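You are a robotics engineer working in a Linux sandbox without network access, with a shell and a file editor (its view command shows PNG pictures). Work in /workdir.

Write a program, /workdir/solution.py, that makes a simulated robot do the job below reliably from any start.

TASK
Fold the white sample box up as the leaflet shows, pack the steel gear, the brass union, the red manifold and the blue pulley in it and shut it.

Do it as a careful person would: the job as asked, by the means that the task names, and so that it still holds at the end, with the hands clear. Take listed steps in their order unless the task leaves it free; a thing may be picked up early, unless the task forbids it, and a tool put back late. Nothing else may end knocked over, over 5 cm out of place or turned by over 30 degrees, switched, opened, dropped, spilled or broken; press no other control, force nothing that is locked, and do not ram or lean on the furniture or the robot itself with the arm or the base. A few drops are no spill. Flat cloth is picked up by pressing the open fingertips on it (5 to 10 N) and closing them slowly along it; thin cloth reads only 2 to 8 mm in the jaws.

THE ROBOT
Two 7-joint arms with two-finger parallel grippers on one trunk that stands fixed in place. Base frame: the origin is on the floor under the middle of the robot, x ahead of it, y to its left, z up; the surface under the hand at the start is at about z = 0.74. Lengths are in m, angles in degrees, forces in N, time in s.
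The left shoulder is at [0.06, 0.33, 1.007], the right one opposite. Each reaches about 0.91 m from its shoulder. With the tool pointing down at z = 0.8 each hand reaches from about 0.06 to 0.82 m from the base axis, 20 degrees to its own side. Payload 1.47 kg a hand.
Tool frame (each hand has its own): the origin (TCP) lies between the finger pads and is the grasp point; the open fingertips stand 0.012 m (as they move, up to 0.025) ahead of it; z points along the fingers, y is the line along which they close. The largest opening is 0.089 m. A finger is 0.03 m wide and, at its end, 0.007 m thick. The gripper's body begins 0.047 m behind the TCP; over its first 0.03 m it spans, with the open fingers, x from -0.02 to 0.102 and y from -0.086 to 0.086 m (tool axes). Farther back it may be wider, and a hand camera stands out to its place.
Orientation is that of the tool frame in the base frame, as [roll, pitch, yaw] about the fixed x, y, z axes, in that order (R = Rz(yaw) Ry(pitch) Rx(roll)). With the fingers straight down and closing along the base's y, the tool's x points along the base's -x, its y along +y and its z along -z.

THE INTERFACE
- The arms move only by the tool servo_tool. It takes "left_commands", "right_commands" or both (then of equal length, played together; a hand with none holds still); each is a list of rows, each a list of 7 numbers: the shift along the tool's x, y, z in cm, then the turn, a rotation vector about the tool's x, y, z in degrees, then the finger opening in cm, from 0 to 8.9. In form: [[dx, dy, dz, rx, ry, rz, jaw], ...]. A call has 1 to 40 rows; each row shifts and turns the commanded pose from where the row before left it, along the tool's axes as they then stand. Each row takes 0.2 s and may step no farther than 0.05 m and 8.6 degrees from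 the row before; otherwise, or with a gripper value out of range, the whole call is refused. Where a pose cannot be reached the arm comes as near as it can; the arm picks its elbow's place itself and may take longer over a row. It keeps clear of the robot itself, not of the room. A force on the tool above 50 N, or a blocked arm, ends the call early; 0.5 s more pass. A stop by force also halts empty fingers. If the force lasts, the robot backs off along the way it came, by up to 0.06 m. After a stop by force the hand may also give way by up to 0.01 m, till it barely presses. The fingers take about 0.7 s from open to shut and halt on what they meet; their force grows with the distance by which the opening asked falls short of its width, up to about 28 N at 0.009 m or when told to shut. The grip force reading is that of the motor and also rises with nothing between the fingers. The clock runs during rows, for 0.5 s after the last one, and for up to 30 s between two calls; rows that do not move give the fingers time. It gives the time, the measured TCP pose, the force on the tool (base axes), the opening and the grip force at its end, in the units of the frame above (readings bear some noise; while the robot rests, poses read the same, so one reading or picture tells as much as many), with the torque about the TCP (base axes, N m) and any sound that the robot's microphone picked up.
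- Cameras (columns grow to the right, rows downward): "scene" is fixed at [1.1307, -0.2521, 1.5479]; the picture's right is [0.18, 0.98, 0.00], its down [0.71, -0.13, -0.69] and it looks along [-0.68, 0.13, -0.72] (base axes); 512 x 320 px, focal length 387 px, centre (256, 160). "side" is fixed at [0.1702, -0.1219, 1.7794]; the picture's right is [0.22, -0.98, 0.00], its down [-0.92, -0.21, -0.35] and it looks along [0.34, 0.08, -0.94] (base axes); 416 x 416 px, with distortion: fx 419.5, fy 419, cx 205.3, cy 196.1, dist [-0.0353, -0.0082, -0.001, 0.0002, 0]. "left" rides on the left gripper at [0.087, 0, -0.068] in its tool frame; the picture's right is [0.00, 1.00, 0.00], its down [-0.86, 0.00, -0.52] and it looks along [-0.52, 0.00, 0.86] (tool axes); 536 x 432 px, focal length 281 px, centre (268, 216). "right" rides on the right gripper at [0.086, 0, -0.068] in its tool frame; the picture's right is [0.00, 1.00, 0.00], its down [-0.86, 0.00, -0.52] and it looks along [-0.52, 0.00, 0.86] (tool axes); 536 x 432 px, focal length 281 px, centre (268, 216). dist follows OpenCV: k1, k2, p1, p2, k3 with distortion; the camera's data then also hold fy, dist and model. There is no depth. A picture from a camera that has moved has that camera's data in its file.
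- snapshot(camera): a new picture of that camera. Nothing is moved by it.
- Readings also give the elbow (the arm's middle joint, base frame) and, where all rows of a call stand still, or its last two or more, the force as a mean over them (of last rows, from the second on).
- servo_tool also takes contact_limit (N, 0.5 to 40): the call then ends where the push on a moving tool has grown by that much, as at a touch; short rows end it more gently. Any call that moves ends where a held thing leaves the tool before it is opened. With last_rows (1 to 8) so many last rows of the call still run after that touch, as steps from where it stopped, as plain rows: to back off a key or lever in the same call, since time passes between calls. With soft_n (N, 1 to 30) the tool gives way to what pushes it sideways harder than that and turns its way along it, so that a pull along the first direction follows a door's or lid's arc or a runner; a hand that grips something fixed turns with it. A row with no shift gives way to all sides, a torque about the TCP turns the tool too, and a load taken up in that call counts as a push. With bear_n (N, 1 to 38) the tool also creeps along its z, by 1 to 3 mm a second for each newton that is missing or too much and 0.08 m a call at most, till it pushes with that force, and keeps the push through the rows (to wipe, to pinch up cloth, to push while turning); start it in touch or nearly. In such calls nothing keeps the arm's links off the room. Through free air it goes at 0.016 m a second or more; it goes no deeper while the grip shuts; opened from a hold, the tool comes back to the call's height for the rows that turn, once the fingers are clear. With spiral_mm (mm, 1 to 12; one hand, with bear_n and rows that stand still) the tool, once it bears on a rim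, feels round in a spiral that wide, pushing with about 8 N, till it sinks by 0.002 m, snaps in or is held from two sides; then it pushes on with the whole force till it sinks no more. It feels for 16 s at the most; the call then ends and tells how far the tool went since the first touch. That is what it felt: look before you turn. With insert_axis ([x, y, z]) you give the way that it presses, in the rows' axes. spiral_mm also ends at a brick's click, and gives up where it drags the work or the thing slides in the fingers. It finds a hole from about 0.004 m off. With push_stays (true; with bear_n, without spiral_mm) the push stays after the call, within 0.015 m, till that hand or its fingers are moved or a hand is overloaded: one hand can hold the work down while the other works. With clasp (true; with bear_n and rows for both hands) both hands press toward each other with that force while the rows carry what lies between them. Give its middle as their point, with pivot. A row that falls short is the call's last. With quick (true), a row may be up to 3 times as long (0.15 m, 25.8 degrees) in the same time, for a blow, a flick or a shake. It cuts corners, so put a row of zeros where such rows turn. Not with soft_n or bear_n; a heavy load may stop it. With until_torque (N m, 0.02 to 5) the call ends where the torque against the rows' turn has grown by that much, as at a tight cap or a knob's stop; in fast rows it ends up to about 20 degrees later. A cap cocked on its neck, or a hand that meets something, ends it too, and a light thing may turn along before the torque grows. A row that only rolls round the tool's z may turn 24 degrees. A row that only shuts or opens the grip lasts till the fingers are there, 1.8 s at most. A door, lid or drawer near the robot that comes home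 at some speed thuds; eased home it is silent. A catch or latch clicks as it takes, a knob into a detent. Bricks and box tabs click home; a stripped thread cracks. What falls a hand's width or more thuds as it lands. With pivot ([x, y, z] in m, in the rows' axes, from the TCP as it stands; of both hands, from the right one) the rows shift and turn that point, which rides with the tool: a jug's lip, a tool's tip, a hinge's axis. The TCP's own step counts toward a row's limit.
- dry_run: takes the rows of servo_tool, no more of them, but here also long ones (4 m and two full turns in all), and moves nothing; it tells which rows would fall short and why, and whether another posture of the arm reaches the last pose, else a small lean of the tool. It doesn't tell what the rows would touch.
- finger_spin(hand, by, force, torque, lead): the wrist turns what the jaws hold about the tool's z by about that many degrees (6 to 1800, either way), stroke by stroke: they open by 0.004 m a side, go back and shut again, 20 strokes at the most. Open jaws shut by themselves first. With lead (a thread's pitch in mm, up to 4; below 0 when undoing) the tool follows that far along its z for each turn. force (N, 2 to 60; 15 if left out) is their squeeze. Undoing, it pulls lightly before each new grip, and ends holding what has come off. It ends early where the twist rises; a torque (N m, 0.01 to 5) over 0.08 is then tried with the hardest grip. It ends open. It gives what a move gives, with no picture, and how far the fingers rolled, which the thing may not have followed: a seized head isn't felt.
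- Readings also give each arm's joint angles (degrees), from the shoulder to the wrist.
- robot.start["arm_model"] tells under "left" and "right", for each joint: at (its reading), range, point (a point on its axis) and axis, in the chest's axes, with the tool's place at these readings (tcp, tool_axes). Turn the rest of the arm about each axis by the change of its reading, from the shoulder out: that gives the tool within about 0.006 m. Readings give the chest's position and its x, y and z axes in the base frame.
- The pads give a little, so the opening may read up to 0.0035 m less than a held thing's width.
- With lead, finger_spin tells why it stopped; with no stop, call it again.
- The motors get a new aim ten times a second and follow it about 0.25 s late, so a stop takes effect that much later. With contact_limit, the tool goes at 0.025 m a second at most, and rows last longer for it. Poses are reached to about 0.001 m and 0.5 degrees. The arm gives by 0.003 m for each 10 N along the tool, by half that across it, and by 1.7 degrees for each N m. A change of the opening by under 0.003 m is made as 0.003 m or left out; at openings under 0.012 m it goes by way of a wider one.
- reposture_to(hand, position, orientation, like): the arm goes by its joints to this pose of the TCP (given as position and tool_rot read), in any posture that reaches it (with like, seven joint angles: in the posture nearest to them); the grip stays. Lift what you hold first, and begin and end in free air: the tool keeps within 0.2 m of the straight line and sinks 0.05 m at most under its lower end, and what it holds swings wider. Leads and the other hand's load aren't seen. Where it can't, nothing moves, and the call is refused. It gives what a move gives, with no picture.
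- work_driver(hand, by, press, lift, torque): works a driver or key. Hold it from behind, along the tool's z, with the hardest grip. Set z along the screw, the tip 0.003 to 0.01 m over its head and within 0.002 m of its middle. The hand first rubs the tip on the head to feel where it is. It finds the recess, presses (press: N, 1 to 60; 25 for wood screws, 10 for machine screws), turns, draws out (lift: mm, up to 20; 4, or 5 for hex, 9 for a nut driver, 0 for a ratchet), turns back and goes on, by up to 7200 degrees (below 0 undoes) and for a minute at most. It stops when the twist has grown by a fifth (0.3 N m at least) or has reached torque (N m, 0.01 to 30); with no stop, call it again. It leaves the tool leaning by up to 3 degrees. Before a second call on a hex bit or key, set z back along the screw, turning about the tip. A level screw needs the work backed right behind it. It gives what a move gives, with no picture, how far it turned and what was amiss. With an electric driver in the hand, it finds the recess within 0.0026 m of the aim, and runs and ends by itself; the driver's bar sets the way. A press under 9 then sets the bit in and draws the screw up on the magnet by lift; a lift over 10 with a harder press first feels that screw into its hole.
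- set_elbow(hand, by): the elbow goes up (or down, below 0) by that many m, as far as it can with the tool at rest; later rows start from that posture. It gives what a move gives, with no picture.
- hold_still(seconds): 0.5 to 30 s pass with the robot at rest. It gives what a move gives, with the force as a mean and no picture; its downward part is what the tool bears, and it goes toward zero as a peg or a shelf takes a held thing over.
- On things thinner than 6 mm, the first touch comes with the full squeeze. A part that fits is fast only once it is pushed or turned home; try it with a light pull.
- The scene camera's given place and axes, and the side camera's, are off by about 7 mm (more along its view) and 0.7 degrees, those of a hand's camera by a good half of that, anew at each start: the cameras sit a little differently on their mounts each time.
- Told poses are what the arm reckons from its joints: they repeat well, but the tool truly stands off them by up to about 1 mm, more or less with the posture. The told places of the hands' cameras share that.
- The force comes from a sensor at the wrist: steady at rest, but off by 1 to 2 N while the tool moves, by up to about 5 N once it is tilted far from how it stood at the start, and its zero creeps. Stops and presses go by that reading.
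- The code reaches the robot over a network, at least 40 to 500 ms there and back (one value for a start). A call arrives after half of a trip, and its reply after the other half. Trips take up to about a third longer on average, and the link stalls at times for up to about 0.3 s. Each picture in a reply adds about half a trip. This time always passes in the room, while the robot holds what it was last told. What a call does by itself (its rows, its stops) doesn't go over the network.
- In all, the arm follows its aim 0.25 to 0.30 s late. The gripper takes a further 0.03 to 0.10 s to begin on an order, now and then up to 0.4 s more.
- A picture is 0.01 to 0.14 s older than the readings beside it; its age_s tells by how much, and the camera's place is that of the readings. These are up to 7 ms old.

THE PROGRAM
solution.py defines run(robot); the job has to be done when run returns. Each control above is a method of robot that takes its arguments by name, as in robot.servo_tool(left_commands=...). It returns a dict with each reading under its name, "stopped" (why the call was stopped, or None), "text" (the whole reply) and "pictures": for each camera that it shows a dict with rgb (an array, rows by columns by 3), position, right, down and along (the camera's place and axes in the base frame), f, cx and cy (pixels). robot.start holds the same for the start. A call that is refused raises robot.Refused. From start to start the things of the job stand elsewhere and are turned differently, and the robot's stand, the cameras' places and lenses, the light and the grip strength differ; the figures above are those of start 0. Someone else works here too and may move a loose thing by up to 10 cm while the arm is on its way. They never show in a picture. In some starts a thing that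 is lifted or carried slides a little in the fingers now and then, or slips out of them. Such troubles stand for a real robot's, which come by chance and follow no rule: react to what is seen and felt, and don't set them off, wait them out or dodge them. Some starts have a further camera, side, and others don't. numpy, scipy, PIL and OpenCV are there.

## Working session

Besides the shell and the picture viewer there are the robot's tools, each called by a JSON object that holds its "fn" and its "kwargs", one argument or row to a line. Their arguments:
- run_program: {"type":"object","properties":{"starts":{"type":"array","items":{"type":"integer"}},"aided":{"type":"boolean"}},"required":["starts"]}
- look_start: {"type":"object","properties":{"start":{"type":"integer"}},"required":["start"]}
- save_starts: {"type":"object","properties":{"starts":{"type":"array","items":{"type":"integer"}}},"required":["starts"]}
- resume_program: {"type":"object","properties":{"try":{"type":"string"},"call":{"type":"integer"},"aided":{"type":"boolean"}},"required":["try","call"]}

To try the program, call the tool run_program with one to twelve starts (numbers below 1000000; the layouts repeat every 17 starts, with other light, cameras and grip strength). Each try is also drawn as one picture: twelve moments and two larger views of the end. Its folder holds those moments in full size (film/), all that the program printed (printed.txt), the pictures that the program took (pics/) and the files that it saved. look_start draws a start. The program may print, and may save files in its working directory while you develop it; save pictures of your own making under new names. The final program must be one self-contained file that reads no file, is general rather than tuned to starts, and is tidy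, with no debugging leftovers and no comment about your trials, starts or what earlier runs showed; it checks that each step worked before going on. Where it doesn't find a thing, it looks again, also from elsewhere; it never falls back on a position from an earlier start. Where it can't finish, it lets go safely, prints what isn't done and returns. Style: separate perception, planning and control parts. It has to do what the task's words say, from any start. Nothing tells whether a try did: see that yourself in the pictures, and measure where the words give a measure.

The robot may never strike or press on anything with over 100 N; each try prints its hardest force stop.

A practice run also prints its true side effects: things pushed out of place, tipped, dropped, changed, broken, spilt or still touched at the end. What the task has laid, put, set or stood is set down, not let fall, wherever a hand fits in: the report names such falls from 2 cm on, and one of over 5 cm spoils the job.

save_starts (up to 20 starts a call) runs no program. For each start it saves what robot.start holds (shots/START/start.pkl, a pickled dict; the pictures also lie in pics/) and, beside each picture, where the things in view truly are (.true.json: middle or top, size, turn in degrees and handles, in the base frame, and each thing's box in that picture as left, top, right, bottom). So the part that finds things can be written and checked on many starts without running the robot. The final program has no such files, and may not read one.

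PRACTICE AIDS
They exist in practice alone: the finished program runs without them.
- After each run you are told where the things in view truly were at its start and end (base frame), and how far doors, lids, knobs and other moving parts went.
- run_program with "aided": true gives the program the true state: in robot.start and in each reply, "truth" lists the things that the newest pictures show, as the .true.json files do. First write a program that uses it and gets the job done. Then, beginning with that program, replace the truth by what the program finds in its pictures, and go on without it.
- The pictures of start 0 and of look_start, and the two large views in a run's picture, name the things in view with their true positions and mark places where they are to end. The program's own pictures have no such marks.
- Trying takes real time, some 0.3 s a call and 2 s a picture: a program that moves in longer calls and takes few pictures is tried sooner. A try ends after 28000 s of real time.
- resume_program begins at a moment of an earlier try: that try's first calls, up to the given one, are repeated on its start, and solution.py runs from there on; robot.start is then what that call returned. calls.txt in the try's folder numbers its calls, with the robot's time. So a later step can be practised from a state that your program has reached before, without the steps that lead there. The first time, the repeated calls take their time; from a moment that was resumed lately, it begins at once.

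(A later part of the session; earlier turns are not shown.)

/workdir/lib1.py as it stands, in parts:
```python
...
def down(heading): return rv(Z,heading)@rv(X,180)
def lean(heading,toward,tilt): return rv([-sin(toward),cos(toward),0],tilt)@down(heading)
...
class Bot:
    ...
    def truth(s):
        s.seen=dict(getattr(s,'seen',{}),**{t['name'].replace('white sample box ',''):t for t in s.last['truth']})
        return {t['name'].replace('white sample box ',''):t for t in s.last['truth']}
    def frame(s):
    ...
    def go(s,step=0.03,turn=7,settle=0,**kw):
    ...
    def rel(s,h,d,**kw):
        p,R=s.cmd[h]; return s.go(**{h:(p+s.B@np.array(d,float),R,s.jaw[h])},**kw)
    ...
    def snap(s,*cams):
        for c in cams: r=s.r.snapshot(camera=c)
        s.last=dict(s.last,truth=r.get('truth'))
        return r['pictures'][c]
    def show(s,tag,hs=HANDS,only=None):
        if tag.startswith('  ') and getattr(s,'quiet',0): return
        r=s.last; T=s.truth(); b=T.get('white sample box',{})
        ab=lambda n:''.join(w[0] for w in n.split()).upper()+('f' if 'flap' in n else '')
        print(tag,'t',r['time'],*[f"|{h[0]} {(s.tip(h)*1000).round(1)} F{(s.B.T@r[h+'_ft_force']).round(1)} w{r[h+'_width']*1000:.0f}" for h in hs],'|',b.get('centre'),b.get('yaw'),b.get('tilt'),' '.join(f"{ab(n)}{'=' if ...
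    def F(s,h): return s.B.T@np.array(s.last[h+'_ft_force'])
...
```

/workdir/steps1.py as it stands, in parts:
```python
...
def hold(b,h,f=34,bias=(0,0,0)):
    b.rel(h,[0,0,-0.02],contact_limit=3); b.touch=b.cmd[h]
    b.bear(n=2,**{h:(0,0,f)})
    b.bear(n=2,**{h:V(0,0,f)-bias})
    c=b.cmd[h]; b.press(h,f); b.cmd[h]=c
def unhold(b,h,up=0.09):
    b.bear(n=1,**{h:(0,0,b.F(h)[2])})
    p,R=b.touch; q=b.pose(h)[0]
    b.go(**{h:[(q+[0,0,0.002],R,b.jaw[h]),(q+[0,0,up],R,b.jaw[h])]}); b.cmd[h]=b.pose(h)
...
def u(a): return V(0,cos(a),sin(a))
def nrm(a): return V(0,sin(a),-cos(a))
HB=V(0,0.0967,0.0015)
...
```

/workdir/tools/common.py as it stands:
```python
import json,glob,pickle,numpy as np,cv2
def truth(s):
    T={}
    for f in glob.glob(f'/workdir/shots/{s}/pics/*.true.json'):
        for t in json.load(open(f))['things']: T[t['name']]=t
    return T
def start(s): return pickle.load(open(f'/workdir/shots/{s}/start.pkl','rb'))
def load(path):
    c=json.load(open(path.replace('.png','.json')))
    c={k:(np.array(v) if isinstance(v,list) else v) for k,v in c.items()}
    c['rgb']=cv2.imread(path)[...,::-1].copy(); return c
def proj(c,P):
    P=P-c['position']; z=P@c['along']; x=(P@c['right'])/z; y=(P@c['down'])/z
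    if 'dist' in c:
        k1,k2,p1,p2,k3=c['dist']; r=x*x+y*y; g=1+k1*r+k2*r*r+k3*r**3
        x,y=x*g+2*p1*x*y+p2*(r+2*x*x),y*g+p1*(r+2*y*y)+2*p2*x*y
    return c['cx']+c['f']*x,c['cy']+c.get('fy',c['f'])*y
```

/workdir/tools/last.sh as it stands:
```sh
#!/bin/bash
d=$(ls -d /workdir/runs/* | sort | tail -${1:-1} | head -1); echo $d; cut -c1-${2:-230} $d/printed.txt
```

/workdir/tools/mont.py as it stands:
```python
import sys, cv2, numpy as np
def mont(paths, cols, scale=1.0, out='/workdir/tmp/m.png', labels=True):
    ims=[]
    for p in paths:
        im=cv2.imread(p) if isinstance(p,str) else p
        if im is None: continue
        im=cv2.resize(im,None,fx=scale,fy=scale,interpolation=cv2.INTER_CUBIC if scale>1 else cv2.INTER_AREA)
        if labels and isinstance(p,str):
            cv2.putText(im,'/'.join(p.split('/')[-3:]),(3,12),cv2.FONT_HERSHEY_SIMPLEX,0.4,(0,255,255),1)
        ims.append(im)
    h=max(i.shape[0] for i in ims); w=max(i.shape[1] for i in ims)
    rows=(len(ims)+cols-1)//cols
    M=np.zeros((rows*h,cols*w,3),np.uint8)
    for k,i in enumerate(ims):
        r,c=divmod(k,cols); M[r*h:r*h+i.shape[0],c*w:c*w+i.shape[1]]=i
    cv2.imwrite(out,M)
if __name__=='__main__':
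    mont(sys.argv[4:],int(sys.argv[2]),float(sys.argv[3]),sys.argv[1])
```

```bash
cd /workdir; tools/last.sh 1 150 | head -4; ls runs/037_start0/pics; python3 tools/mont.py tmp/m.png 3 1 runs/037_start0/pics/*_right.png; tail -2 runs/037_start0/calls.txt
```

```text
/workdir/runs/037_start0
behind t 456.0 |l [  0.  361.5   8.1] F[-0.1  0.1  0.5] w50 | [0.483, 0.032, 0.742] -3.0 0 LBE=84 LLW=91 LFf=24 RBE=83 RLW=96 
over t 459.5 |l [ -0.8 299.2  38.6] F[-1.2  3.2 -0.2] w50 | [0.483, 0.032, 0.742] -3.0 0 LBE=84 LLW=91 LFf=103 RBE=83 RLW=96 
free t 461.2 |l [ -0.9 337.2  77.1] F[-0.3 -0.1 -0.1] w50 | [0.483, 0.032, 0.742] -3.0 0 LBE=84 LLW=91 LFf=52 RBE=83 RLW=96 
294_scene.json
294_scene.png
296_right.json
296_right.png
298_right.json
298_right.png
300_right.json
300_right.png
302_right.json
302_right.png
333_right.json
333_right.png
283 537.3 s servo_tool
284 537.5 s snapshot
```

View /workdir/tmp/m.png

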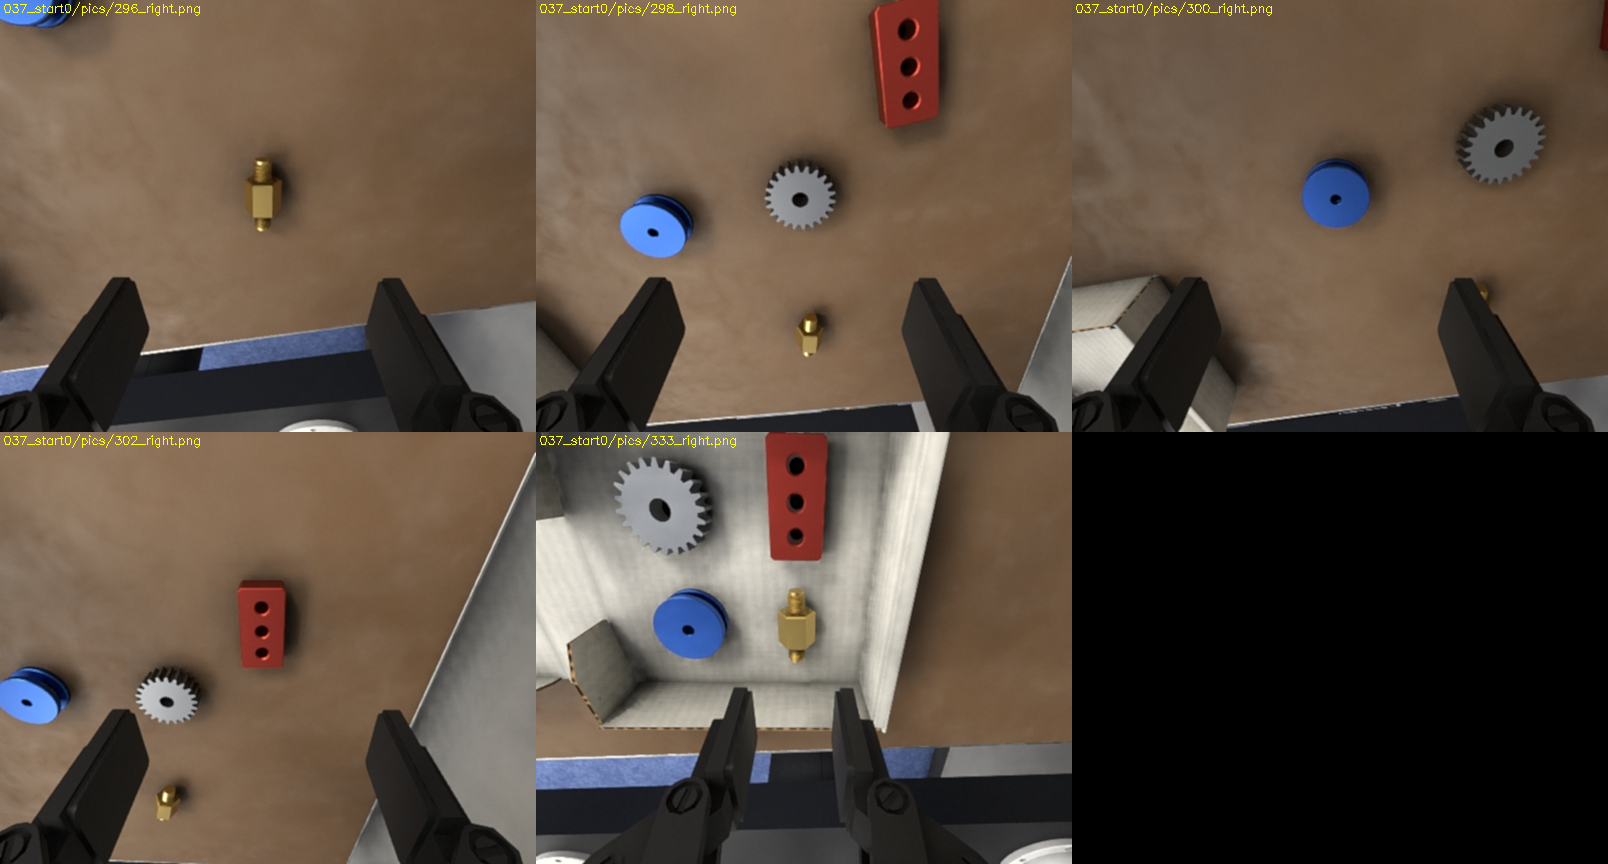

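```bash
cd /workdir; python3 - <<'EOF'
s=open('steps1.py').read()
s+='''
def lid_up(b,f=60):
    T=b.T; RH=lean(-90,-90,15); S=lambda t:b.show(t,['left'])
    def G(a,J,depth=0.021,pull=0.0):
        return T(HB+(0.2337+pull)*u(a)+depth*u(a+f),lean(0,-90,a+f-90),J)
    b.go(right=[T([0,-0.093,0.1],RH),T([0,-0.093,0.062],RH)],left=[G(0,0.03,0.08,0.003),G(0,0.028,pull=0.003)])
    hold(b,'right',15); b.show('held')
    b.go(left=G(0,0.0),settle=3); S('pinched')
    for a in (5,15,30,45,60):
        b.go(left=G(a,0,pull=0.002),step=0.015,settle=1); S('lift %d'%a)
    b.go(left=[G(a,0) for a in (45,35,25)],step=0.015,settle=1); S('lower')
    b.go(left=[G(22,0.04),G(22,0.04,0.08)]); S('free')
def shut(b):
    T=b.T; A=(-0.015,0,0); R=lean(90,90,25); RR=lean(-90,-90,15); S=lambda t:b.show(t,['left'])
    def G(a,l,r,gap=0):
        p=HB+0.0507*u(a)+r*u(a+l)+(0.0015+gap)*nrm(a+l)
        return T(p+(0.025*R[:,2] if a+l<60 else 0),R,0,A)
    b.go(left=[T([0,0.39,0.2],R,0,A),T([0,0.365,0.02],R,0,A)])
    b.go(left=[G(*k) for k in ((10,0,.183),(15,4,.183),(20,8,.183),(28,12,.183),(36,14,.183),(44,15,.18))],step=0.015,settle=1); S('push')
    b.go(left=[G(*k) for k in ((54,15,.16),(64,15,.15),(74,15,.14),(84,15,.135),(90,20,.13),(90,32,.13))],step=0.015,settle=1); S('push')
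    unhold(b,'right',0.02); b.go(right=T([0,-0.14,0.087],RR,0,A)); b.frame()
    b.go(left=[G(90,l,0.13) for l in (40,48,56,62,66)],step=0.01,settle=1); S('push')
    b.snap('scene','right'); S=b.show
    for f in (50,60,70,80,90,100):
        p=HB+0.0507*Z+0.183*u(158)+0.044*u(158+f)+0.0015*nrm(158+f)
        b.go(right=T(p+0.012*RR[:,2],RR,0,A),step=0.005,settle=1); S('flap %d'%f)
    b.go(right=T([0,-0.0835,0.066],RR,0,A),step=0.005,settle=1); S('flap')
    for l in (70,73,76,79):
        b.go(left=G(90,l,0.13),step=0.005,settle=1); S('push %d'%l)
    b.go(right=T([0,-0.14,0.08],RR,0,A)); S('away'); S=lambda t:b.show(t,['left'])
    for l in (82,84,86,88,90,91,92,93,94):
        b.go(left=G(90,l,0.13),step=0.005,settle=1); S('push %d'%l)
        if b.F('left')[2]>10: break
    b.rel('left',[0,0,0.015],settle=1); S('up')
    b.rel('left',[0,0.05,0.1],settle=1); S('up')
    for k in range(3): b.last=b.r.hold_still(seconds=20); S('wait')
    b.snap('scene','right')
'''
open('steps1.py','w').write(s)
EOF
cat > exp.py <<'EOF'
def run(robot):
    b=Bot(robot); b.hide=('FW','IW','LFE','RFE','WT','LS','RS','LLW','RLW')
    T=b.T; b.jaw['left']=0
    b.go(left=T([0,0.39,0.15],down(0)))
    lid_up(b); shut(b)
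EOF
cat lib1.py steps1.py exp.py > solution.py
```

```text
(no output)
```

{"fn": "resume_program", "kwargs": {
  "try": "runs/037_start0",
  "call": 283,
  "aided": true
}}

```text
start 0: the program ran to its end; ended at 679 s after 49 calls; force stops 0; side effects: none; picture: runs/038_start0/film.png
truly, at the start (base frame, m): white sample box middle [0.447, 0.0, 0.741], turned -10.0 degrees; steel gear middle [0.616, -0.354, 0.748], turned -10.0 degrees; white sample box inside top [0.447, 0.002, 0.743], turned -10.0 degrees; brass union middle [0.467, -0.336, 0.751], turned -12.0 degrees; red manifold middle [0.684, -0.426, 0.749], turned 4.0 degrees; blue pulley middle [0.608, -0.245, 0.749], turned -15.0 degrees; white sample box back wall middle [0.467, 0.121, 0.741], turned to -0.0 degrees (shut 90.0, open 0.0); white sample box right side middle [0.562, -0.02, 0.741], turned to 0.0 degrees (shut 90.0, open 0.0); white sample box left side middle [0.331, 0.02, 0.741], turned to 0.0 degrees (shut 90.0, open 0.0); white sample box front wall middle [0.426, -0.12, 0.741], turned to -0.0 degrees (shut 90.0, open 0.0); white sample box right back ear middle [0.583, 0.1, 0.741], turned to 0.0 degrees (shut 90.0, open 0.0); white sample box left back ear middle [0.352, 0.14, 0.741], turned to 0.0 degrees (shut 90.0, open 0.0); white sample box wall top middle [0.421, -0.149, 0.741], turned to -0.0 degrees (shut 90.0, open 0.0); white sample box right front ear middle [0.541, -0.14, 0.741], turned to -0.0 degrees (shut 90.0, open 0.0); white sample box left front ear middle [0.311, -0.1, 0.741], turned to -0.0 degrees (shut 90.0, open 0.0); white sample box inner wall middle [0.416, -0.177, 0.741], turned to -0.0 degrees (shut 90.0, open 0.0)
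truly, at the end (base frame, m): white sample box middle [0.482, 0.031, 0.741], turned -3.0 degrees; steel gear middle [0.522, 0.064, 0.751], turned -15.0 degrees; brass union middle [0.445, -0.005, 0.754], turned -3.0 degrees; red manifold middle [0.521, -0.009, 0.752], turned -3.0 degrees; blue pulley middle [0.45, 0.066, 0.752], turned -18.0 degrees; white sample box wall top middle [0.477, -0.063, 0.792], turned to 93.9 degrees (shut 90.0, open 0.0); white sample box front wall middle [0.477, -0.066, 0.767], turned to 89.5 degrees (shut 90.0, open 0.0); white sample box inner wall middle [0.477, -0.059, 0.767], turned to 85.4 degrees (shut 90.0, open 0.0); white sample box lid flap middle [0.477, -0.054, 0.765], turned to 85.3 degrees (shut 90.0, open 0.0); white sample box lid middle [0.482, 0.038, 0.789], turned to 94.4 degrees (shut 90.0, open 0.0); white sample box back wall middle [0.487, 0.128, 0.767], turned to 87.6 degrees (shut 90.0, open 0.0); white sample box left back ear middle [0.424, 0.127, 0.767], turned to 89.5 degrees (shut 90.0, open 0.0); white sample box right back ear middle [0.55, 0.121, 0.767], turned to 89.5 degrees (shut 90.0, open 0.0); white sample box left lid wing middle [0.395, 0.04, 0.769], turned to 90.7 degrees (shut 90.0, open 0.0); white sample box right lid wing middle [0.567, 0.03, 0.769], turned to 95.3 degrees (shut 90.0, open 0.0); white sample box left side middle [0.39, 0.035, 0.767], turned to 89.7 degrees (shut 90.0, open 0.0)
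truly, parts that move: white sample box back wall turns from 90 (shut) to 0 (open) degrees: -0 at the start, -0 to 90.5 on the way, 87.6 at the end; white sample box right side turns from 90 (shut) to 0 (open) degrees: 0 at the start, 0 to 90 on the way, 89.7 at the end; white sample box left side turns from 90 (shut) to 0 (open) degrees: 0 at the start, 0 to 90.3 on the way, 89.7 at the end; white sample box front wall turns from 90 (shut) to 0 (open) degrees: -0 at the start, -0 to 90.3 on the way, 89.5 at the end; white sample box right back ear turns from 90 (shut) to 0 (open) degrees: 0 at the start, 0 to 90 on the way, 89.5 at the end; white sample box left back ear turns from 90 (shut) to 0 (open) degrees: 0 at the start, 0 to 90 on the way, 89.5 at the end; white sample box wall top turns from 90 (shut) to 0 (open) degrees: -0 at the start, -0 to 94 on the way, 93.9 at the end; white sample box right front ear turns from 90 (shut) to 0 (open) degrees: -0 at the start, -0 to -0 on the way, -0 at the end
 -0.1 -104.2   64.2] F[ 1.6 -3.5  0.1] w0 | [0.481, 0.031, 0.741] -3.0 0 BW=90 LBE=90 L=65 LFf=75 RBE=90 
flap 100 t 599.5 |l [ -0.2  -5.9 103. ] F[-2.8  4.   5.4] w0 |r [ -0.6 -97.1  61. ] F[ 0.8 -4.1  0.5] w0 | [0.481, 0.031, 0.741] -3.0 0 BW=90 LBE=90 L=65 LFf=87 RBE=90 
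flap t 600.6 |l [ -0.1  -6.4 102.6] F[-2.1  2.9  4.6] w0 |r [ -0.9 -99.   61.5] F[ 0.1 -2.8  0.4] w0 | [0.481, 0.031, 0.741] -3.0 0 BW=90 LBE=90 L=65 LFf=85 RBE=90 
push 70 t 601.9 |l [ 0.1 -9.8 95.3] F[-2.4  2.3  5.4] w0 |r [ -0.9 -99.4  61.2] F[ 0.5 -3.2  0.5] w0 | [0.482, 0.031, 0.741] -3.0 0 BW=90 LBE=90 L=69 LFf=96 RBE=90 
push 73 t 603.3 |l [  0.6 -12.   87.6] F[0.1 1.5 3.2] w0 |r [ -0.1 -98.7  62.3] F[ 0.1 -2.7  0.4] w0 | [0.482, 0.031, 0.741] -3.0 0 BW=90 LBE=90 L=74 LFf=102 RBE=90 
push 76 t 604.6 |l [  0.6 -13.6  81.6] F[-0.4  2.6  4.2] w0 |r [  0.2 -99.4  62.4] F[ 0.3 -3.6  0.3] w0 | [0.482, 0.031, 0.741] -3.0 0 BW=90 LBE=90 L=78 LFf=101 RBE=90 
push 79 t 605.9 |l [  0.5 -14.7  76.1] F[-0.8  3.8  5.5] w0 |r [   0.2 -100.4   61.3] F[ 0.2 -4.7  0.3] w0 | [0.482, 0.031, 0.741] -3.0 0 BW=89 LBE=90 L=82 LFf=97 RBE=90 
away t 607.1 |l [ -0.9 -16.7  73.3] F[-0.   0.7  1.8] w0 |r [  -0.2 -153.8   77.2] F[ 0.4 -0.4  0.4] w0 | [0.482, 0.031, 0.741] -3.0 0 BW=87 LBE=89 L=86 LFf=91 RBE=89 
push 82 t 608.4 |l [ -0.9 -17.6  66.8] F[-0.2  0.5  1.9] w0 | [0.482, 0.031, 0.741] -3.0 0 BW=87 LBE=89 L=89 LFf=90 RBE=89 
push 84 t 609.7 |l [ -0.9 -18.7  62.2] F[-0.2  0.8  1.6] w0 | [0.482, 0.031, 0.741] -3.0 0 BW=88 LBE=89 L=92 LFf=88 RBE=89 
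push 86 t 610.8 |l [ -0.9 -18.7  57.5] F[ 0.2 -0.1  1.5] w0 | [0.482, 0.031, 0.741] -3.0 0 BW=88 LBE=90 L=94 LFf=86 RBE=90 
push 88 t 611.9 |l [ -1.1 -18.7  56.4] F[-2.7  1.   7.6] w0 | [0.482, 0.031, 0.741] -3.0 0 BW=88 LBE=90 L=94 LFf=85 RBE=90 
push 90 t 613.0 |l [ -1.1 -20.1  56.2] F[-6.4  2.2 16.2] w0 | [0.482, 0.031, 0.741] -3.0 0 BW=89 LBE=90 L=93 LFf=87 RBE=90 
up t 614.2 |l [ -1.  -18.9  63. ] F[-0.4 -0.   0.5] w0 | [0.482, 0.031, 0.741] -3.0 0 BW=88 LBE=90 L=94 LFf=85 RBE=90 
up t 616.1 |l [ -0.1  31.  163.5] F[-0.4 -0.   0.5] w0 | [0.482, 0.031, 0.741] -3.0 0 BW=88 LBE=90 L=94 LFf=85 RBE=90 
wait t 636.7 |l [ -0.2  30.9 163.3] F[-0.3 -0.   0.4] w0 | [0.482, 0.031, 0.741] -3.0 0 BW=88 LBE=90 L=94 LFf=85 RBE=90 
wait t 657.4 |l [ -0.2  30.9 163.3] F[-0.4 -0.3  0.7] w0 | [0.482, 0.031, 0.741] -3.0 0 BW=88 LBE=90 L=94 LFf=85 RBE=90 
wait t 678.1 |l [ -0.2  30.9 163.3] F[-0.4  0.1  0.3] w0 | [0.482, 0.031, 0.741] -3.0 0 BW=88 LBE=90 L=94 LFf=85 RBE=90
```

```bash
cd /workdir; tools/last.sh 1 190 | head -22
```

```text
/workdir/runs/038_start0
held t 553.7 |l [ -0.4 344.   20.1] F[ 0.1 -0.1  0.2] w28 |r [  0.4 -92.6  54. ] F[-1.1 -0.2 15.6] w0 | [0.481, 0.03, 0.741] -3.0 0 LBE=84 LFf=52 RBE=83 
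pinched t 555.3 |l [ -0.4 341.7  20.2] F[-0.1  1.9  0.6] w3 | [0.481, 0.03, 0.741] -3.0 0 LBE=84 LFf=60 RBE=83 
lift 5 t 556.6 |l [ -0.3 339.4  41.5] F[ 0.5 -2.2  0.1] w3 | [0.481, 0.03, 0.741] -3.0 0 LBE=84 L=3 LFf=59 RBE=83 
lift 15 t 558.3 |l [ -0.5 329.1  82.5] F[-0.2 -3.2 -1.6] w3 | [0.481, 0.031, 0.742] -3.0 0 LBE=84 L=7 LFf=58 RBE=83 
lift 30 t 560.3 |l [ -0.6 300.4 140.2] F[ 0.1 -1.5 -1.7] w3 | [0.481, 0.031, 0.743] -3.0 1 LBE=84 L=12 LFf=57 RBE=83 
lift 45 t 562.2 |l [ -0.3 258.3 188.3] F[ 0.7 -0.7 -1.7] w3 | [0.481, 0.031, 0.744] -3.0 1 LBE=85 L=19 LFf=57 RBE=84 
lift 60 t 564.2 |l [ -0.6 204.4 224.2] F[-2.  -0.2 -1.5] w3 | [0.481, 0.031, 0.743] -3.0 1 LBE=87 L=17 LFf=56 RBE=86 
lower t 567.7 |l [  0.2 310.8 122.4] F[1.2 0.4 0.9] w3 | [0.481, 0.031, 0.741] -3.0 0 LBE=84 L=8 LFf=58 RBE=83 
free t 569.2 |l [  0.1 325.4 169.4] F[-0.2 -0.3  0.6] w40 | [0.481, 0.031, 0.741] -3.0 0 LBE=84 L=4 LFf=52 RBE=83 
push t 579.2 |l [ -0.1 231.2 162.6] F[-0.7  0.3 -0.5] w0 | [0.481, 0.031, 0.741] -3.0 0 BW=44 LBE~84 L=16 LFf=52 RBE=86 
push t 583.5 |l [ -0.2  43.1 158. ] F[-0.3  1.   0.3] w0 | [0.481, 0.031, 0.741] -3.0 0 BW=90 LBE=90 L=31 LFf=52 RBE~86 
push t 589.9 |l [ -0.2  -6.8 101.9] F[-0.4  0.9  0.9] w0 | [0.481, 0.031, 0.741] -3.0 0 BW=90 LBE=90 L=65 LFf=52 RBE~90 
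flap 50 t 592.8 |l [ -0.3  -7.3 101.4] F[-0.8 -0.1  1.3] w0 |r [   0.  -124.2   86. ] F[ 0.2 -0.1  0.3] w0 | [0.481, 0.031, 0.741] -3.0 0 BW=90 LBE=90 L=65 LFf=52 RBE=90 
flap 60 t 594.1 |l [ -0.3  -7.3 101.4] F[-0.5 -0.4  1.1] w0 |r [  -0.3 -120.1   79.6] F[ 0.3 -0.1  0.3] w0 | [0.481, 0.031, 0.741] -3.0 0 BW=90 LBE=90 L=65 LFf=52 RBE=90 
flap 70 t 595.5 |l [ -0.3  -7.  101.5] F[-0.8  0.4  1.6] w0 |r [   0.5 -114.8   74. ] F[ 0.3 -1.1  0.2] w0 | [0.481, 0.031, 0.741] -3.0 0 BW=90 LBE=90 L=65 LFf=53 RBE=90 
flap 80 t 596.8 |l [ -0.2  -6.4 102.2] F[-1.4  2.   2.7] w0 |r [   0.2 -110.    69.5] F[ 0.9 -2.3  0.5] w0 | [0.481, 0.031, 0.741] -3.0 0 BW=90 LBE=90 L=65 LFf=64 RBE=90 
flap 90 t 598.1 |l [ -0.5  -5.8 102.4] F[-2.3  3.   4.2] w0 |r [  -0.1 -104.2   64.2] F[ 1.6 -3.5  0.1] w0 | [0.481, 0.031, 0.741] -3.0 0 BW=90 LBE=90 L=65 LFf=75 RBE=90 
flap 100 t 599.5 |l [ -0.2  -5.9 103. ] F[-2.8  4.   5.4] w0 |r [ -0.6 -97.1  61. ] F[ 0.8 -4.1  0.5] w0 | [0.481, 0.031, 0.741] -3.0 0 BW=90 LBE=90 L=65 LFf=87 RBE=90 
flap t 600.6 |l [ -0.1  -6.4 102.6] F[-2.1  2.9  4.6] w0 |r [ -0.9 -99.   61.5] F[ 0.1 -2.8  0.4] w0 | [0.481, 0.031, 0.741] -3.0 0 BW=90 LBE=90 L=65 LFf=85 RBE=90 
push 70 t 601.9 |l [ 0.1 -9.8 95.3] F[-2.4  2.3  5.4] w0 |r [ -0.9 -99.4  61.2] F[ 0.5 -3.2  0.5] w0 | [0.482, 0.031, 0.741] -3.0 0 BW=90 LBE=90 L=69 LFf=96 RBE=90 
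push 73 t 603.3 |l [  0.6 -12.   87.6] F[0.1 1.5 3.2] w0 |r [ -0.1 -98.7  62.3] F[ 0.1 -2.7  0.4] w0 | [0.482, 0.031, 0.741] -3.0 0 BW=90 LBE=90 L=74 LFf=102 RBE=90 
```

View /workdir/runs/038_start0/film.png

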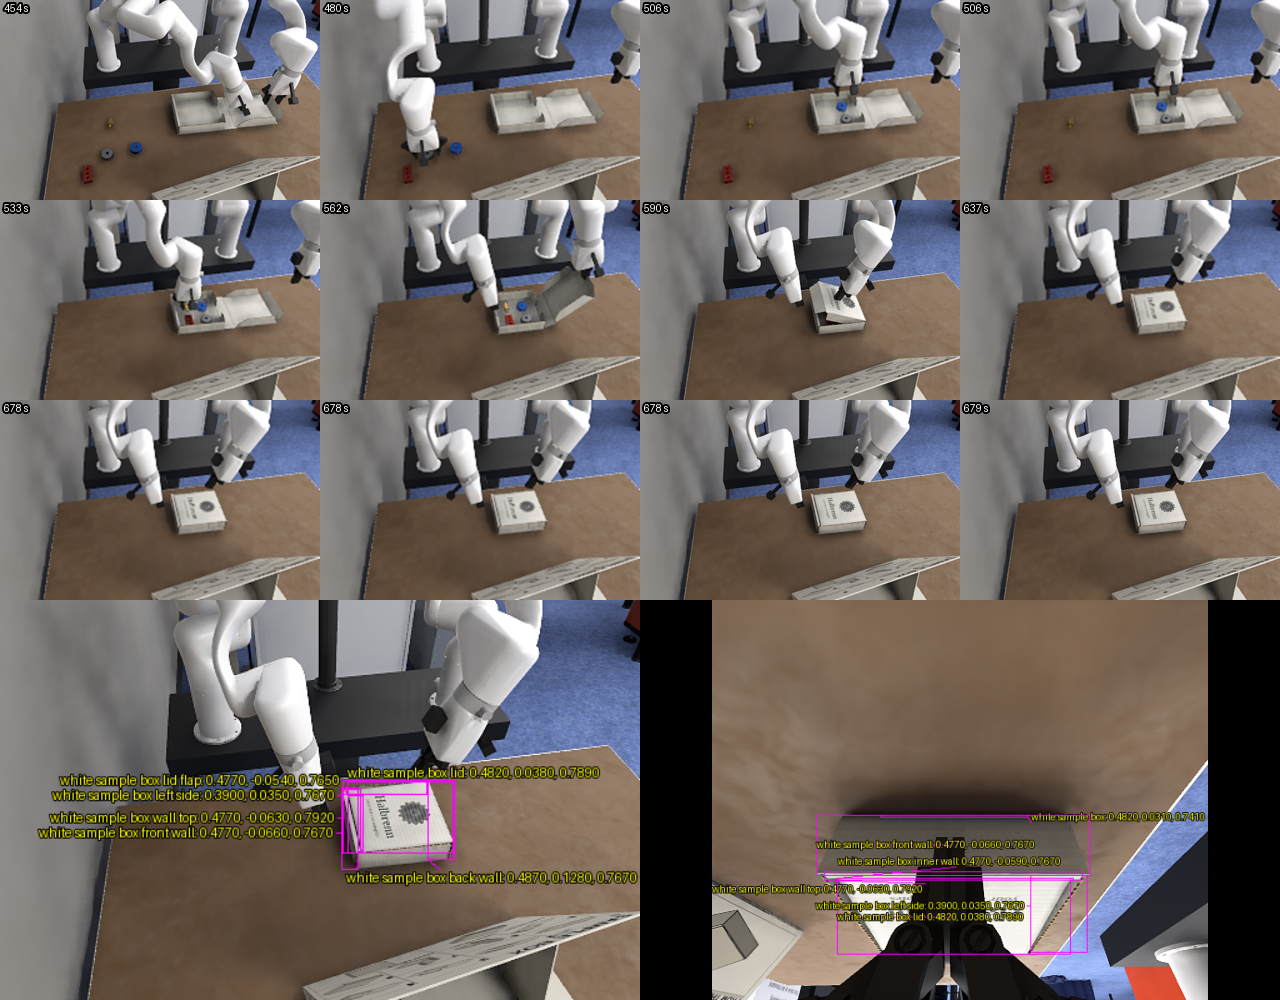

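{"fn": "save_starts", "kwargs": {
  "starts": [17,18,19,20,21,22,23,24,25,26,27,28,29,30,31,32,33]
}}

```text
shots/17: start.pkl, pics/000_scene.true.json, pics/000_right.true.json, pics/000_left.true.json, pics/000_side.true.json
shots/18: start.pkl, pics/000_scene.true.json, pics/000_right.true.json, pics/000_left.true.json, pics/000_side.true.json
shots/19: start.pkl, pics/000_scene.true.json, pics/000_right.true.json, pics/000_left.true.json, pics/000_side.true.json
shots/20: start.pkl, pics/000_scene.true.json, pics/000_right.true.json, pics/000_left.true.json, pics/000_side.true.json
shots/21: start.pkl, pics/000_scene.true.json, pics/000_right.true.json, pics/000_left.true.json, pics/000_side.true.json
shots/22: start.pkl, pics/000_scene.true.json, pics/000_right.true.json, pics/000_left.true.json, pics/000_side.true.json
shots/23: start.pkl, pics/000_scene.true.json, pics/000_right.true.json, pics/000_left.true.json, pics/000_side.true.json
shots/24: start.pkl, pics/000_scene.true.json, pics/000_right.true.json, pics/000_left.true.json, pics/000_side.true.json
shots/25: start.pkl, pics/000_scene.true.json, pics/000_right.true.json, pics/000_left.true.json, pics/000_side.true.json
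shots/26: start.pkl, pics/000_scene.true.json, pics/000_right.true.json, pics/000_left.true.json, pics/000_side.true.json
shots/27: start.pkl, pics/000_scene.true.json, pics/000_right.true.json, pics/000_left.true.json, pics/000_side.true.json
shots/28: start.pkl, pics/000_scene.true.json, pics/000_right.true.json, pics/000_left.true.json, pics/000_side.true.json
shots/29: start.pkl, pics/000_scene.true.json, pics/000_right.true.json, pics/000_left.true.json, pics/000_side.true.json
shots/30: start.pkl, pics/000_scene.true.json, pics/000_right.true.json, pics/000_left.true.json, pics/000_side.true.json
shots/31: start.pkl, pics/000_scene.true.json, pics/000_right.true.json, pics/000_left.true.json, pics/000_side.true.json
shots/32: start.pkl, pics/000_scene.true.json, pics/000_right.true.json, pics/000_left.true.json, pics/000_side.true.json
shots/33: start.pkl, pics/000_scene.true.json, pics/000_right.true.json, pics/000_left.true.json, pics/000_side.true.json
```

```bash
cd /workdir; mkdir -p old; cp lib1.py steps1.py old/; python3 -c "
import sys; sys.path.insert(0,'tools')
from common import *
for s in range(34):
    S=start(s); T=truth(s); b=T['white sample box']
    print(s,b['centre'],b['yaw'],{c:(p['rgb'].shape[1::-1],round(p['f']),'dist' in p) for c,p in S['pictures'].items()},S['left_position'],S['left_tool_rot'],S['right_position'],S['right_tool_rot']) if s<20 else None
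for s in range(17):
    T=truth(s); print(s,[(n[0:3],T[n]['centre'][:2],T[n]['yaw'],round(float(np.hypot(T[n]['centre'][0]-0.06,T[n]['centre'][1]+0.33)),2)) for n in ('steel gear','brass union','red manifold','blue pulley') if n in T])
" | cut -c1-260
```

```text
0 [0.447, 0.0, 0.741] -10.0 {'scene': ((512, 320), 387, False), 'right': ((536, 432), 281, False), 'left': ((536, 432), 281, False), 'side': ((416, 416), 420, True)} [0.4627, 0.0192, 0.9975] [180.0, 0.0, 180.0] [0.4126, -0.4805, 1.0797] [180.0, 0.0, 180.0]
1 [0.539, 0.033, 0.741] 34.0 {'scene': ((512, 320), 305, False), 'right': ((536, 432), 281, False), 'left': ((536, 432), 281, False), 'side': ((416, 416), 410, True)} [0.3885, 0.0471, 1.0615] [180.0, 0.0, 180.0] [0.3661, -0.282, 1.0766] [-179.9, 0.0, -179.9]
2 [0.628, -0.023, 0.741] 11.0 {'scene': ((512, 320), 315, False), 'right': ((536, 432), 281, False), 'left': ((536, 432), 281, False), 'side': ((416, 416), 563, True)} [0.4586, 0.063, 1.0068] [-180.0, 0.0, -180.0] [0.3907, -0.2474, 1.0675] [180.0, 0.0, -180.0]
3 [0.591, 0.085, 0.741] 28.0 {'scene': ((512, 320), 301, False), 'right': ((536, 432), 281, False), 'left': ((536, 432), 281, False), 'side': ((416, 416), 388, True)} [0.4471, 0.118, 0.9831] [180.0, -0.1, -180.0] [0.4327, -0.2773, 1.023] [179.9, 0.1, -180.0]
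4 [0.446, -0.032, 0.741] 21.0 {'scene': ((512, 320), 303, False), 'right': ((536, 432), 281, False), 'left': ((536, 432), 281, False), 'side': ((416, 416), 432, True)} [0.4592, 0.0574, 0.9965] [-180.0, 0.0, 180.0] [0.4039, -0.3432, 1.0563] [180.0, 0.0, -179.9]
5 [0.559, 0.054, 0.741] -26.0 {'scene': ((512, 320), 380, False), 'right': ((536, 432), 281, False), 'left': ((536, 432), 281, False), 'side': ((416, 416), 358, True)} [0.4523, 0.0972, 0.995] [180.0, 0.0, -180.0] [0.4051, -0.2234, 1.0531] [180.0, 0.0, 179.9]
6 [0.599, 0.055, 0.741] -25.0 {'scene': ((512, 320), 333, False), 'right': ((536, 432), 281, False), 'left': ((536, 432), 281, False), 'side': ((416, 416), 401, True)} [0.3908, 0.0272, 1.0807] [180.0, 0.0, 180.0] [0.3755, -0.3804, 1.0658] [180.0, 0.0, 180.0]
7 [0.574, -0.013, 0.741] 26.0 {'scene': ((512, 320), 294, False), 'right': ((536, 432), 281, False), 'left': ((536, 432), 281, False), 'side': ((416, 416), 563, True)} [0.3889, 0.0463, 1.0815] [-180.0, 0.0, 180.0] [0.422, -0.4177, 1.0393] [-180.0, 0.1, -179.9]
8 [0.469, 0.109, 0.741] -6.0 {'scene': ((512, 320), 440, False), 'right': ((536, 432), 281, False), 'left': ((536, 432), 281, False), 'side': ((416, 416), 385, True)} [0.3843, 0.0761, 1.0557] [-180.0, 0.0, -180.0] [0.4337, -0.3524, 0.9818] [-180.0, 0.0, -180.0
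9 [0.441, 0.005, 0.741] -27.0 {'scene': ((512, 320), 419, False), 'right': ((536, 432), 281, False), 'left': ((536, 432), 281, False), 'side': ((416, 416), 444, True)} [0.4623, 0.0231, 1.0662] [-180.0, 0.1, -180.0] [0.4336, -0.472, 1.0479] [-180.0, 0.0, 180.0]
10 [0.515, 0.129, 0.741] -15.0 {'scene': ((512, 320), 440, False), 'right': ((536, 432), 281, False), 'left': ((536, 432), 281, False), 'side': ((416, 416), 349, True)} [0.4474, 0.1172, 1.0515] [-180.0, 0.0, -180.0] [0.3432, -0.1891, 0.9864] [-180.0, 0.0, -179
11 [0.458, 0.055, 0.741] -12.0 {'scene': ((512, 320), 326, False), 'right': ((536, 432), 281, False), 'left': ((536, 432), 281, False), 'side': ((416, 416), 445, True)} [0.3897, 0.0354, 1.0823] [-179.9, 0.0, 180.0] [0.4933, -0.3907, 0.9935] [-179.9, 0.0, -179.
12 [0.602, 0.074, 0.741] -8.0 {'scene': ((512, 320), 320, False), 'right': ((536, 432), 281, False), 'left': ((536, 432), 281, False), 'side': ((416, 416), 473, True)} [0.4522, 0.0985, 0.9957] [-180.0, 0.0, 180.0] [0.4214, -0.1907, 1.0426] [180.0, 0.0, 180.0]
13 [0.518, 0.129, 0.741] 15.0 {'scene': ((512, 320), 357, False), 'right': ((536, 432), 281, False), 'left': ((536, 432), 281, False), 'side': ((416, 416), 348, True)} [0.4978, 0.1519, 0.9786] [179.8, 0.1, 179.9] [0.4187, -0.1979, 1.0608] [180.0, 0.0, 179.9]
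14 [0.499, 0.113, 0.741] -1.0 {'scene': ((512, 320), 345, False), 'right': ((536, 432), 281, False), 'left': ((536, 432), 281, False), 'side': ((416, 416), 385, True)} [0.454, 0.0903, 0.9783] [-180.0, 0.0, -180.0] [0.476, -0.2566, 0.9874] [-180.0, 0.0, 179.9]
15 [0.417, 0.053, 0.741] -24.0 {'scene': ((512, 320), 318, False), 'right': ((536, 432), 281, False), 'left': ((536, 432), 281, False), 'side': ((416, 416), 466, True)} [0.4574, 0.0718, 1.0087] [180.0, 0.0, -180.0] [0.3367, -0.1995, 0.9974] [180.0, 0.0, -180.0
16 [0.48, -0.027, 0.741] 23.0 {'scene': ((512, 320), 316, False), 'right': ((536, 432), 281, False), 'left': ((536, 432), 281, False), 'side': ((416, 416), 431, True)} [0.462, 0.0281, 1.0247] [180.0, 0.0, 180.0] [0.4088, -0.4935, 1.0383] [180.0, 0.0, -180.0]
17 [0.447, 0.0, 0.741] -10.0 {'scene': ((512, 320), 394, False), 'right': ((536, 432), 281, False), 'left': ((536, 432), 281, False), 'side': ((416, 416), 408, True)} [0.3896, 0.0407, 1.0818] [-180.0, 0.0, 179.9] [0.3898, -0.3341, 1.0818] [-180.0, 0.1, -179.9]
18 [0.539, 0.033, 0.741] 34.0 {'scene': ((512, 320), 404, False), 'right': ((536, 432), 281, False), 'left': ((536, 432), 281, False), 'side': ((416, 416), 459, True)} [0.4594, 0.0597, 0.9838] [-180.0, 0.0, 180.0] [0.4318, -0.3143, 1.051] [-180.0, 0.0, 180.0]
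19 [0.628, -0.023, 0.741] 11.0 {'scene': ((512, 320), 308, False), 'right': ((536, 432), 281, False), 'left': ((536, 432), 281, False), 'side': ((416, 416), 366, True)} [0.3905, 0.0322, 1.0814] [-180.0, 0.0, -180.0] [0.4469, -0.3545, 1.0544] [-179.9, -0.2, 180
0 [('ste', [0.616, -0.354], -10.0, 0.56), ('bra', [0.467, -0.336], -12.0, 0.41), ('red', [0.684, -0.426], 4.0, 0.63), ('blu', [0.608, -0.245], -15.0, 0.55)]
1 [('ste', [0.395, -0.298], 150.0, 0.34), ('bra', [0.646, -0.25], 138.0, 0.59), ('red', [0.302, -0.17], -170.0, 0.29), ('blu', [0.498, -0.231], -21.0, 0.45)]
2 [('ste', [0.832, -0.216], 59.0, 0.78), ('bra', [0.507, -0.219], -157.0, 0.46), ('red', [0.563, -0.315], -76.0, 0.5), ('blu', [0.715, -0.303], -44.0, 0.66)]
3 [('ste', [0.799, -0.221], -155.0, 0.75), ('bra', [0.7, -0.169], -33.0, 0.66), ('red', [0.622, -0.206], 117.0, 0.58), ('blu', [0.463, -0.246], -156.0, 0.41)]
4 [('ste', [0.405, -0.238], -130.0, 0.36), ('bra', [0.708, -0.285], -56.0, 0.65), ('red', [0.592, -0.387], -7.0, 0.54), ('blu', [0.387, -0.321], 1.0, 0.33)]
5 [('ste', [0.712, -0.144], 33.0, 0.68), ('bra', [0.513, -0.237], 50.0, 0.46), ('red', [0.594, -0.3], 147.0, 0.53), ('blu', [0.405, -0.247], 106.0, 0.35)]
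6 [('ste', [0.618, -0.234], -103.0, 0.57), ('bra', [0.588, -0.387], -127.0, 0.53), ('red', [0.528, -0.29], 93.0, 0.47), ('blu', [0.669, -0.316], -5.0, 0.61)]
7 [('ste', [0.734, -0.262], -72.0, 0.68), ('bra', [0.637, -0.296], -88.0, 0.58), ('red', [0.609, -0.378], 74.0, 0.55), ('blu', [0.507, -0.343], -134.0, 0.45)]
8 [('ste', [0.403, -0.376], -107.0, 0.35), ('bra', [0.388, -0.163], -96.0, 0.37), ('red', [0.565, -0.138], 96.0, 0.54), ('blu', [0.338, -0.272], -23.0, 0.28)]
9 [('ste', [0.3, -0.278], -75.0, 0.25), ('bra', [0.532, -0.279], 138.0, 0.47), ('red', [0.376, -0.305], -67.0, 0.32), ('blu', [0.361, -0.423], -14.0, 0.32)]
10 [('ste', [0.734, -0.241], -74.0, 0.68), ('bra', [0.619, -0.251], 117.0, 0.56), ('red', [0.48, -0.192], -81.0, 0.44), ('blu', [0.464, -0.348], -131.0, 0.4)]
11 [('ste', [0.481, -0.219], -174.0, 0.44), ('bra', [0.295, -0.245], 102.0, 0.25), ('red', [0.617, -0.21], -114.0, 0.57), ('blu', [0.507, -0.312], 7.0, 0.45)]
12 [('ste', [0.63, -0.246], 160.0, 0.58), ('bra', [0.723, -0.12], -92.0, 0.7), ('red', [0.516, -0.173], 79.0, 0.48), ('blu', [0.713, -0.215], 161.0, 0.66)]
13 [('ste', [0.532, -0.147], 149.0, 0.51), ('bra', [0.486, -0.221], -26.0, 0.44), ('red', [0.803, -0.149], 103.0, 0.76), ('blu', [0.527, -0.361], -170.0, 0.47)]
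14 [('ste', [0.381, -0.194], -68.0, 0.35), ('bra', [0.498, -0.322], -174.0, 0.44), ('red', [0.493, -0.144], 37.0, 0.47), ('blu', [0.579, -0.279], -67.0, 0.52)]
15 [('ste', [0.689, -0.192], 12.0, 0.64), ('bra', [0.354, -0.178], -15.0, 0.33), ('red', [0.351, -0.246], 176.0, 0.3), ('blu', [0.609, -0.244], -163.0, 0.56)]
16 [('ste', [0.553, -0.305], 66.0, 0.49), ('bra', [0.623, -0.24], -169.0, 0.57), ('red', [0.437, -0.488], -50.0, 0.41), ('blu', [0.406, -0.281], -96.0, 0.35)]
```

```bash
cd /workdir; cat > tools/ortho.py <<'EOF'
import sys; sys.path.insert(0,'/workdir/tools')
from common import *; from mont import mont
def ortho(c,res=0.0035):
    xs=np.arange(1.0,0.15,-res); ys=np.arange(0.7,-0.7,-res)
    P=np.stack([*np.meshgrid(xs,ys,indexing='ij'),np.full((len(xs),len(ys)),0.74)],-1)
    u,v=proj(c,P); im=cv2.remap(np.ascontiguousarray(c['rgb'][...,::-1]),u.astype('f4'),v.astype('f4'),cv2.INTER_LINEAR)
    for x in np.arange(0.2,1.0,0.1):
        r=int((1-x)/res); cv2.line(im,(0,r),(12,r),(0,255,255),1); cv2.putText(im,'%.1f'%x,(13,r+4),0,0.33,(0,255,255),1)
    for y in np.arange(-0.6,0.7,0.2):
        r=int((0.7-y)/res); cv2.line(im,(r,0),(r,8),(0,255,255),1); cv2.putText(im,'%.1f'%y,(r-8,18),0,0.33,(0,255,255),1)
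    return im
if __name__=='__main__':
    ims=[]
    for s in range(17):
        im=ortho(load(f'/workdir/shots/{s}/pics/000_{sys.argv[1]}.png')); cv2.putText(im,str(s),(360,230),0,0.7,(0,0,255),2); ims.append(im)
    mont(ims,4)
EOF
python3 tools/ortho.py scene
```

```text
(no output)
```

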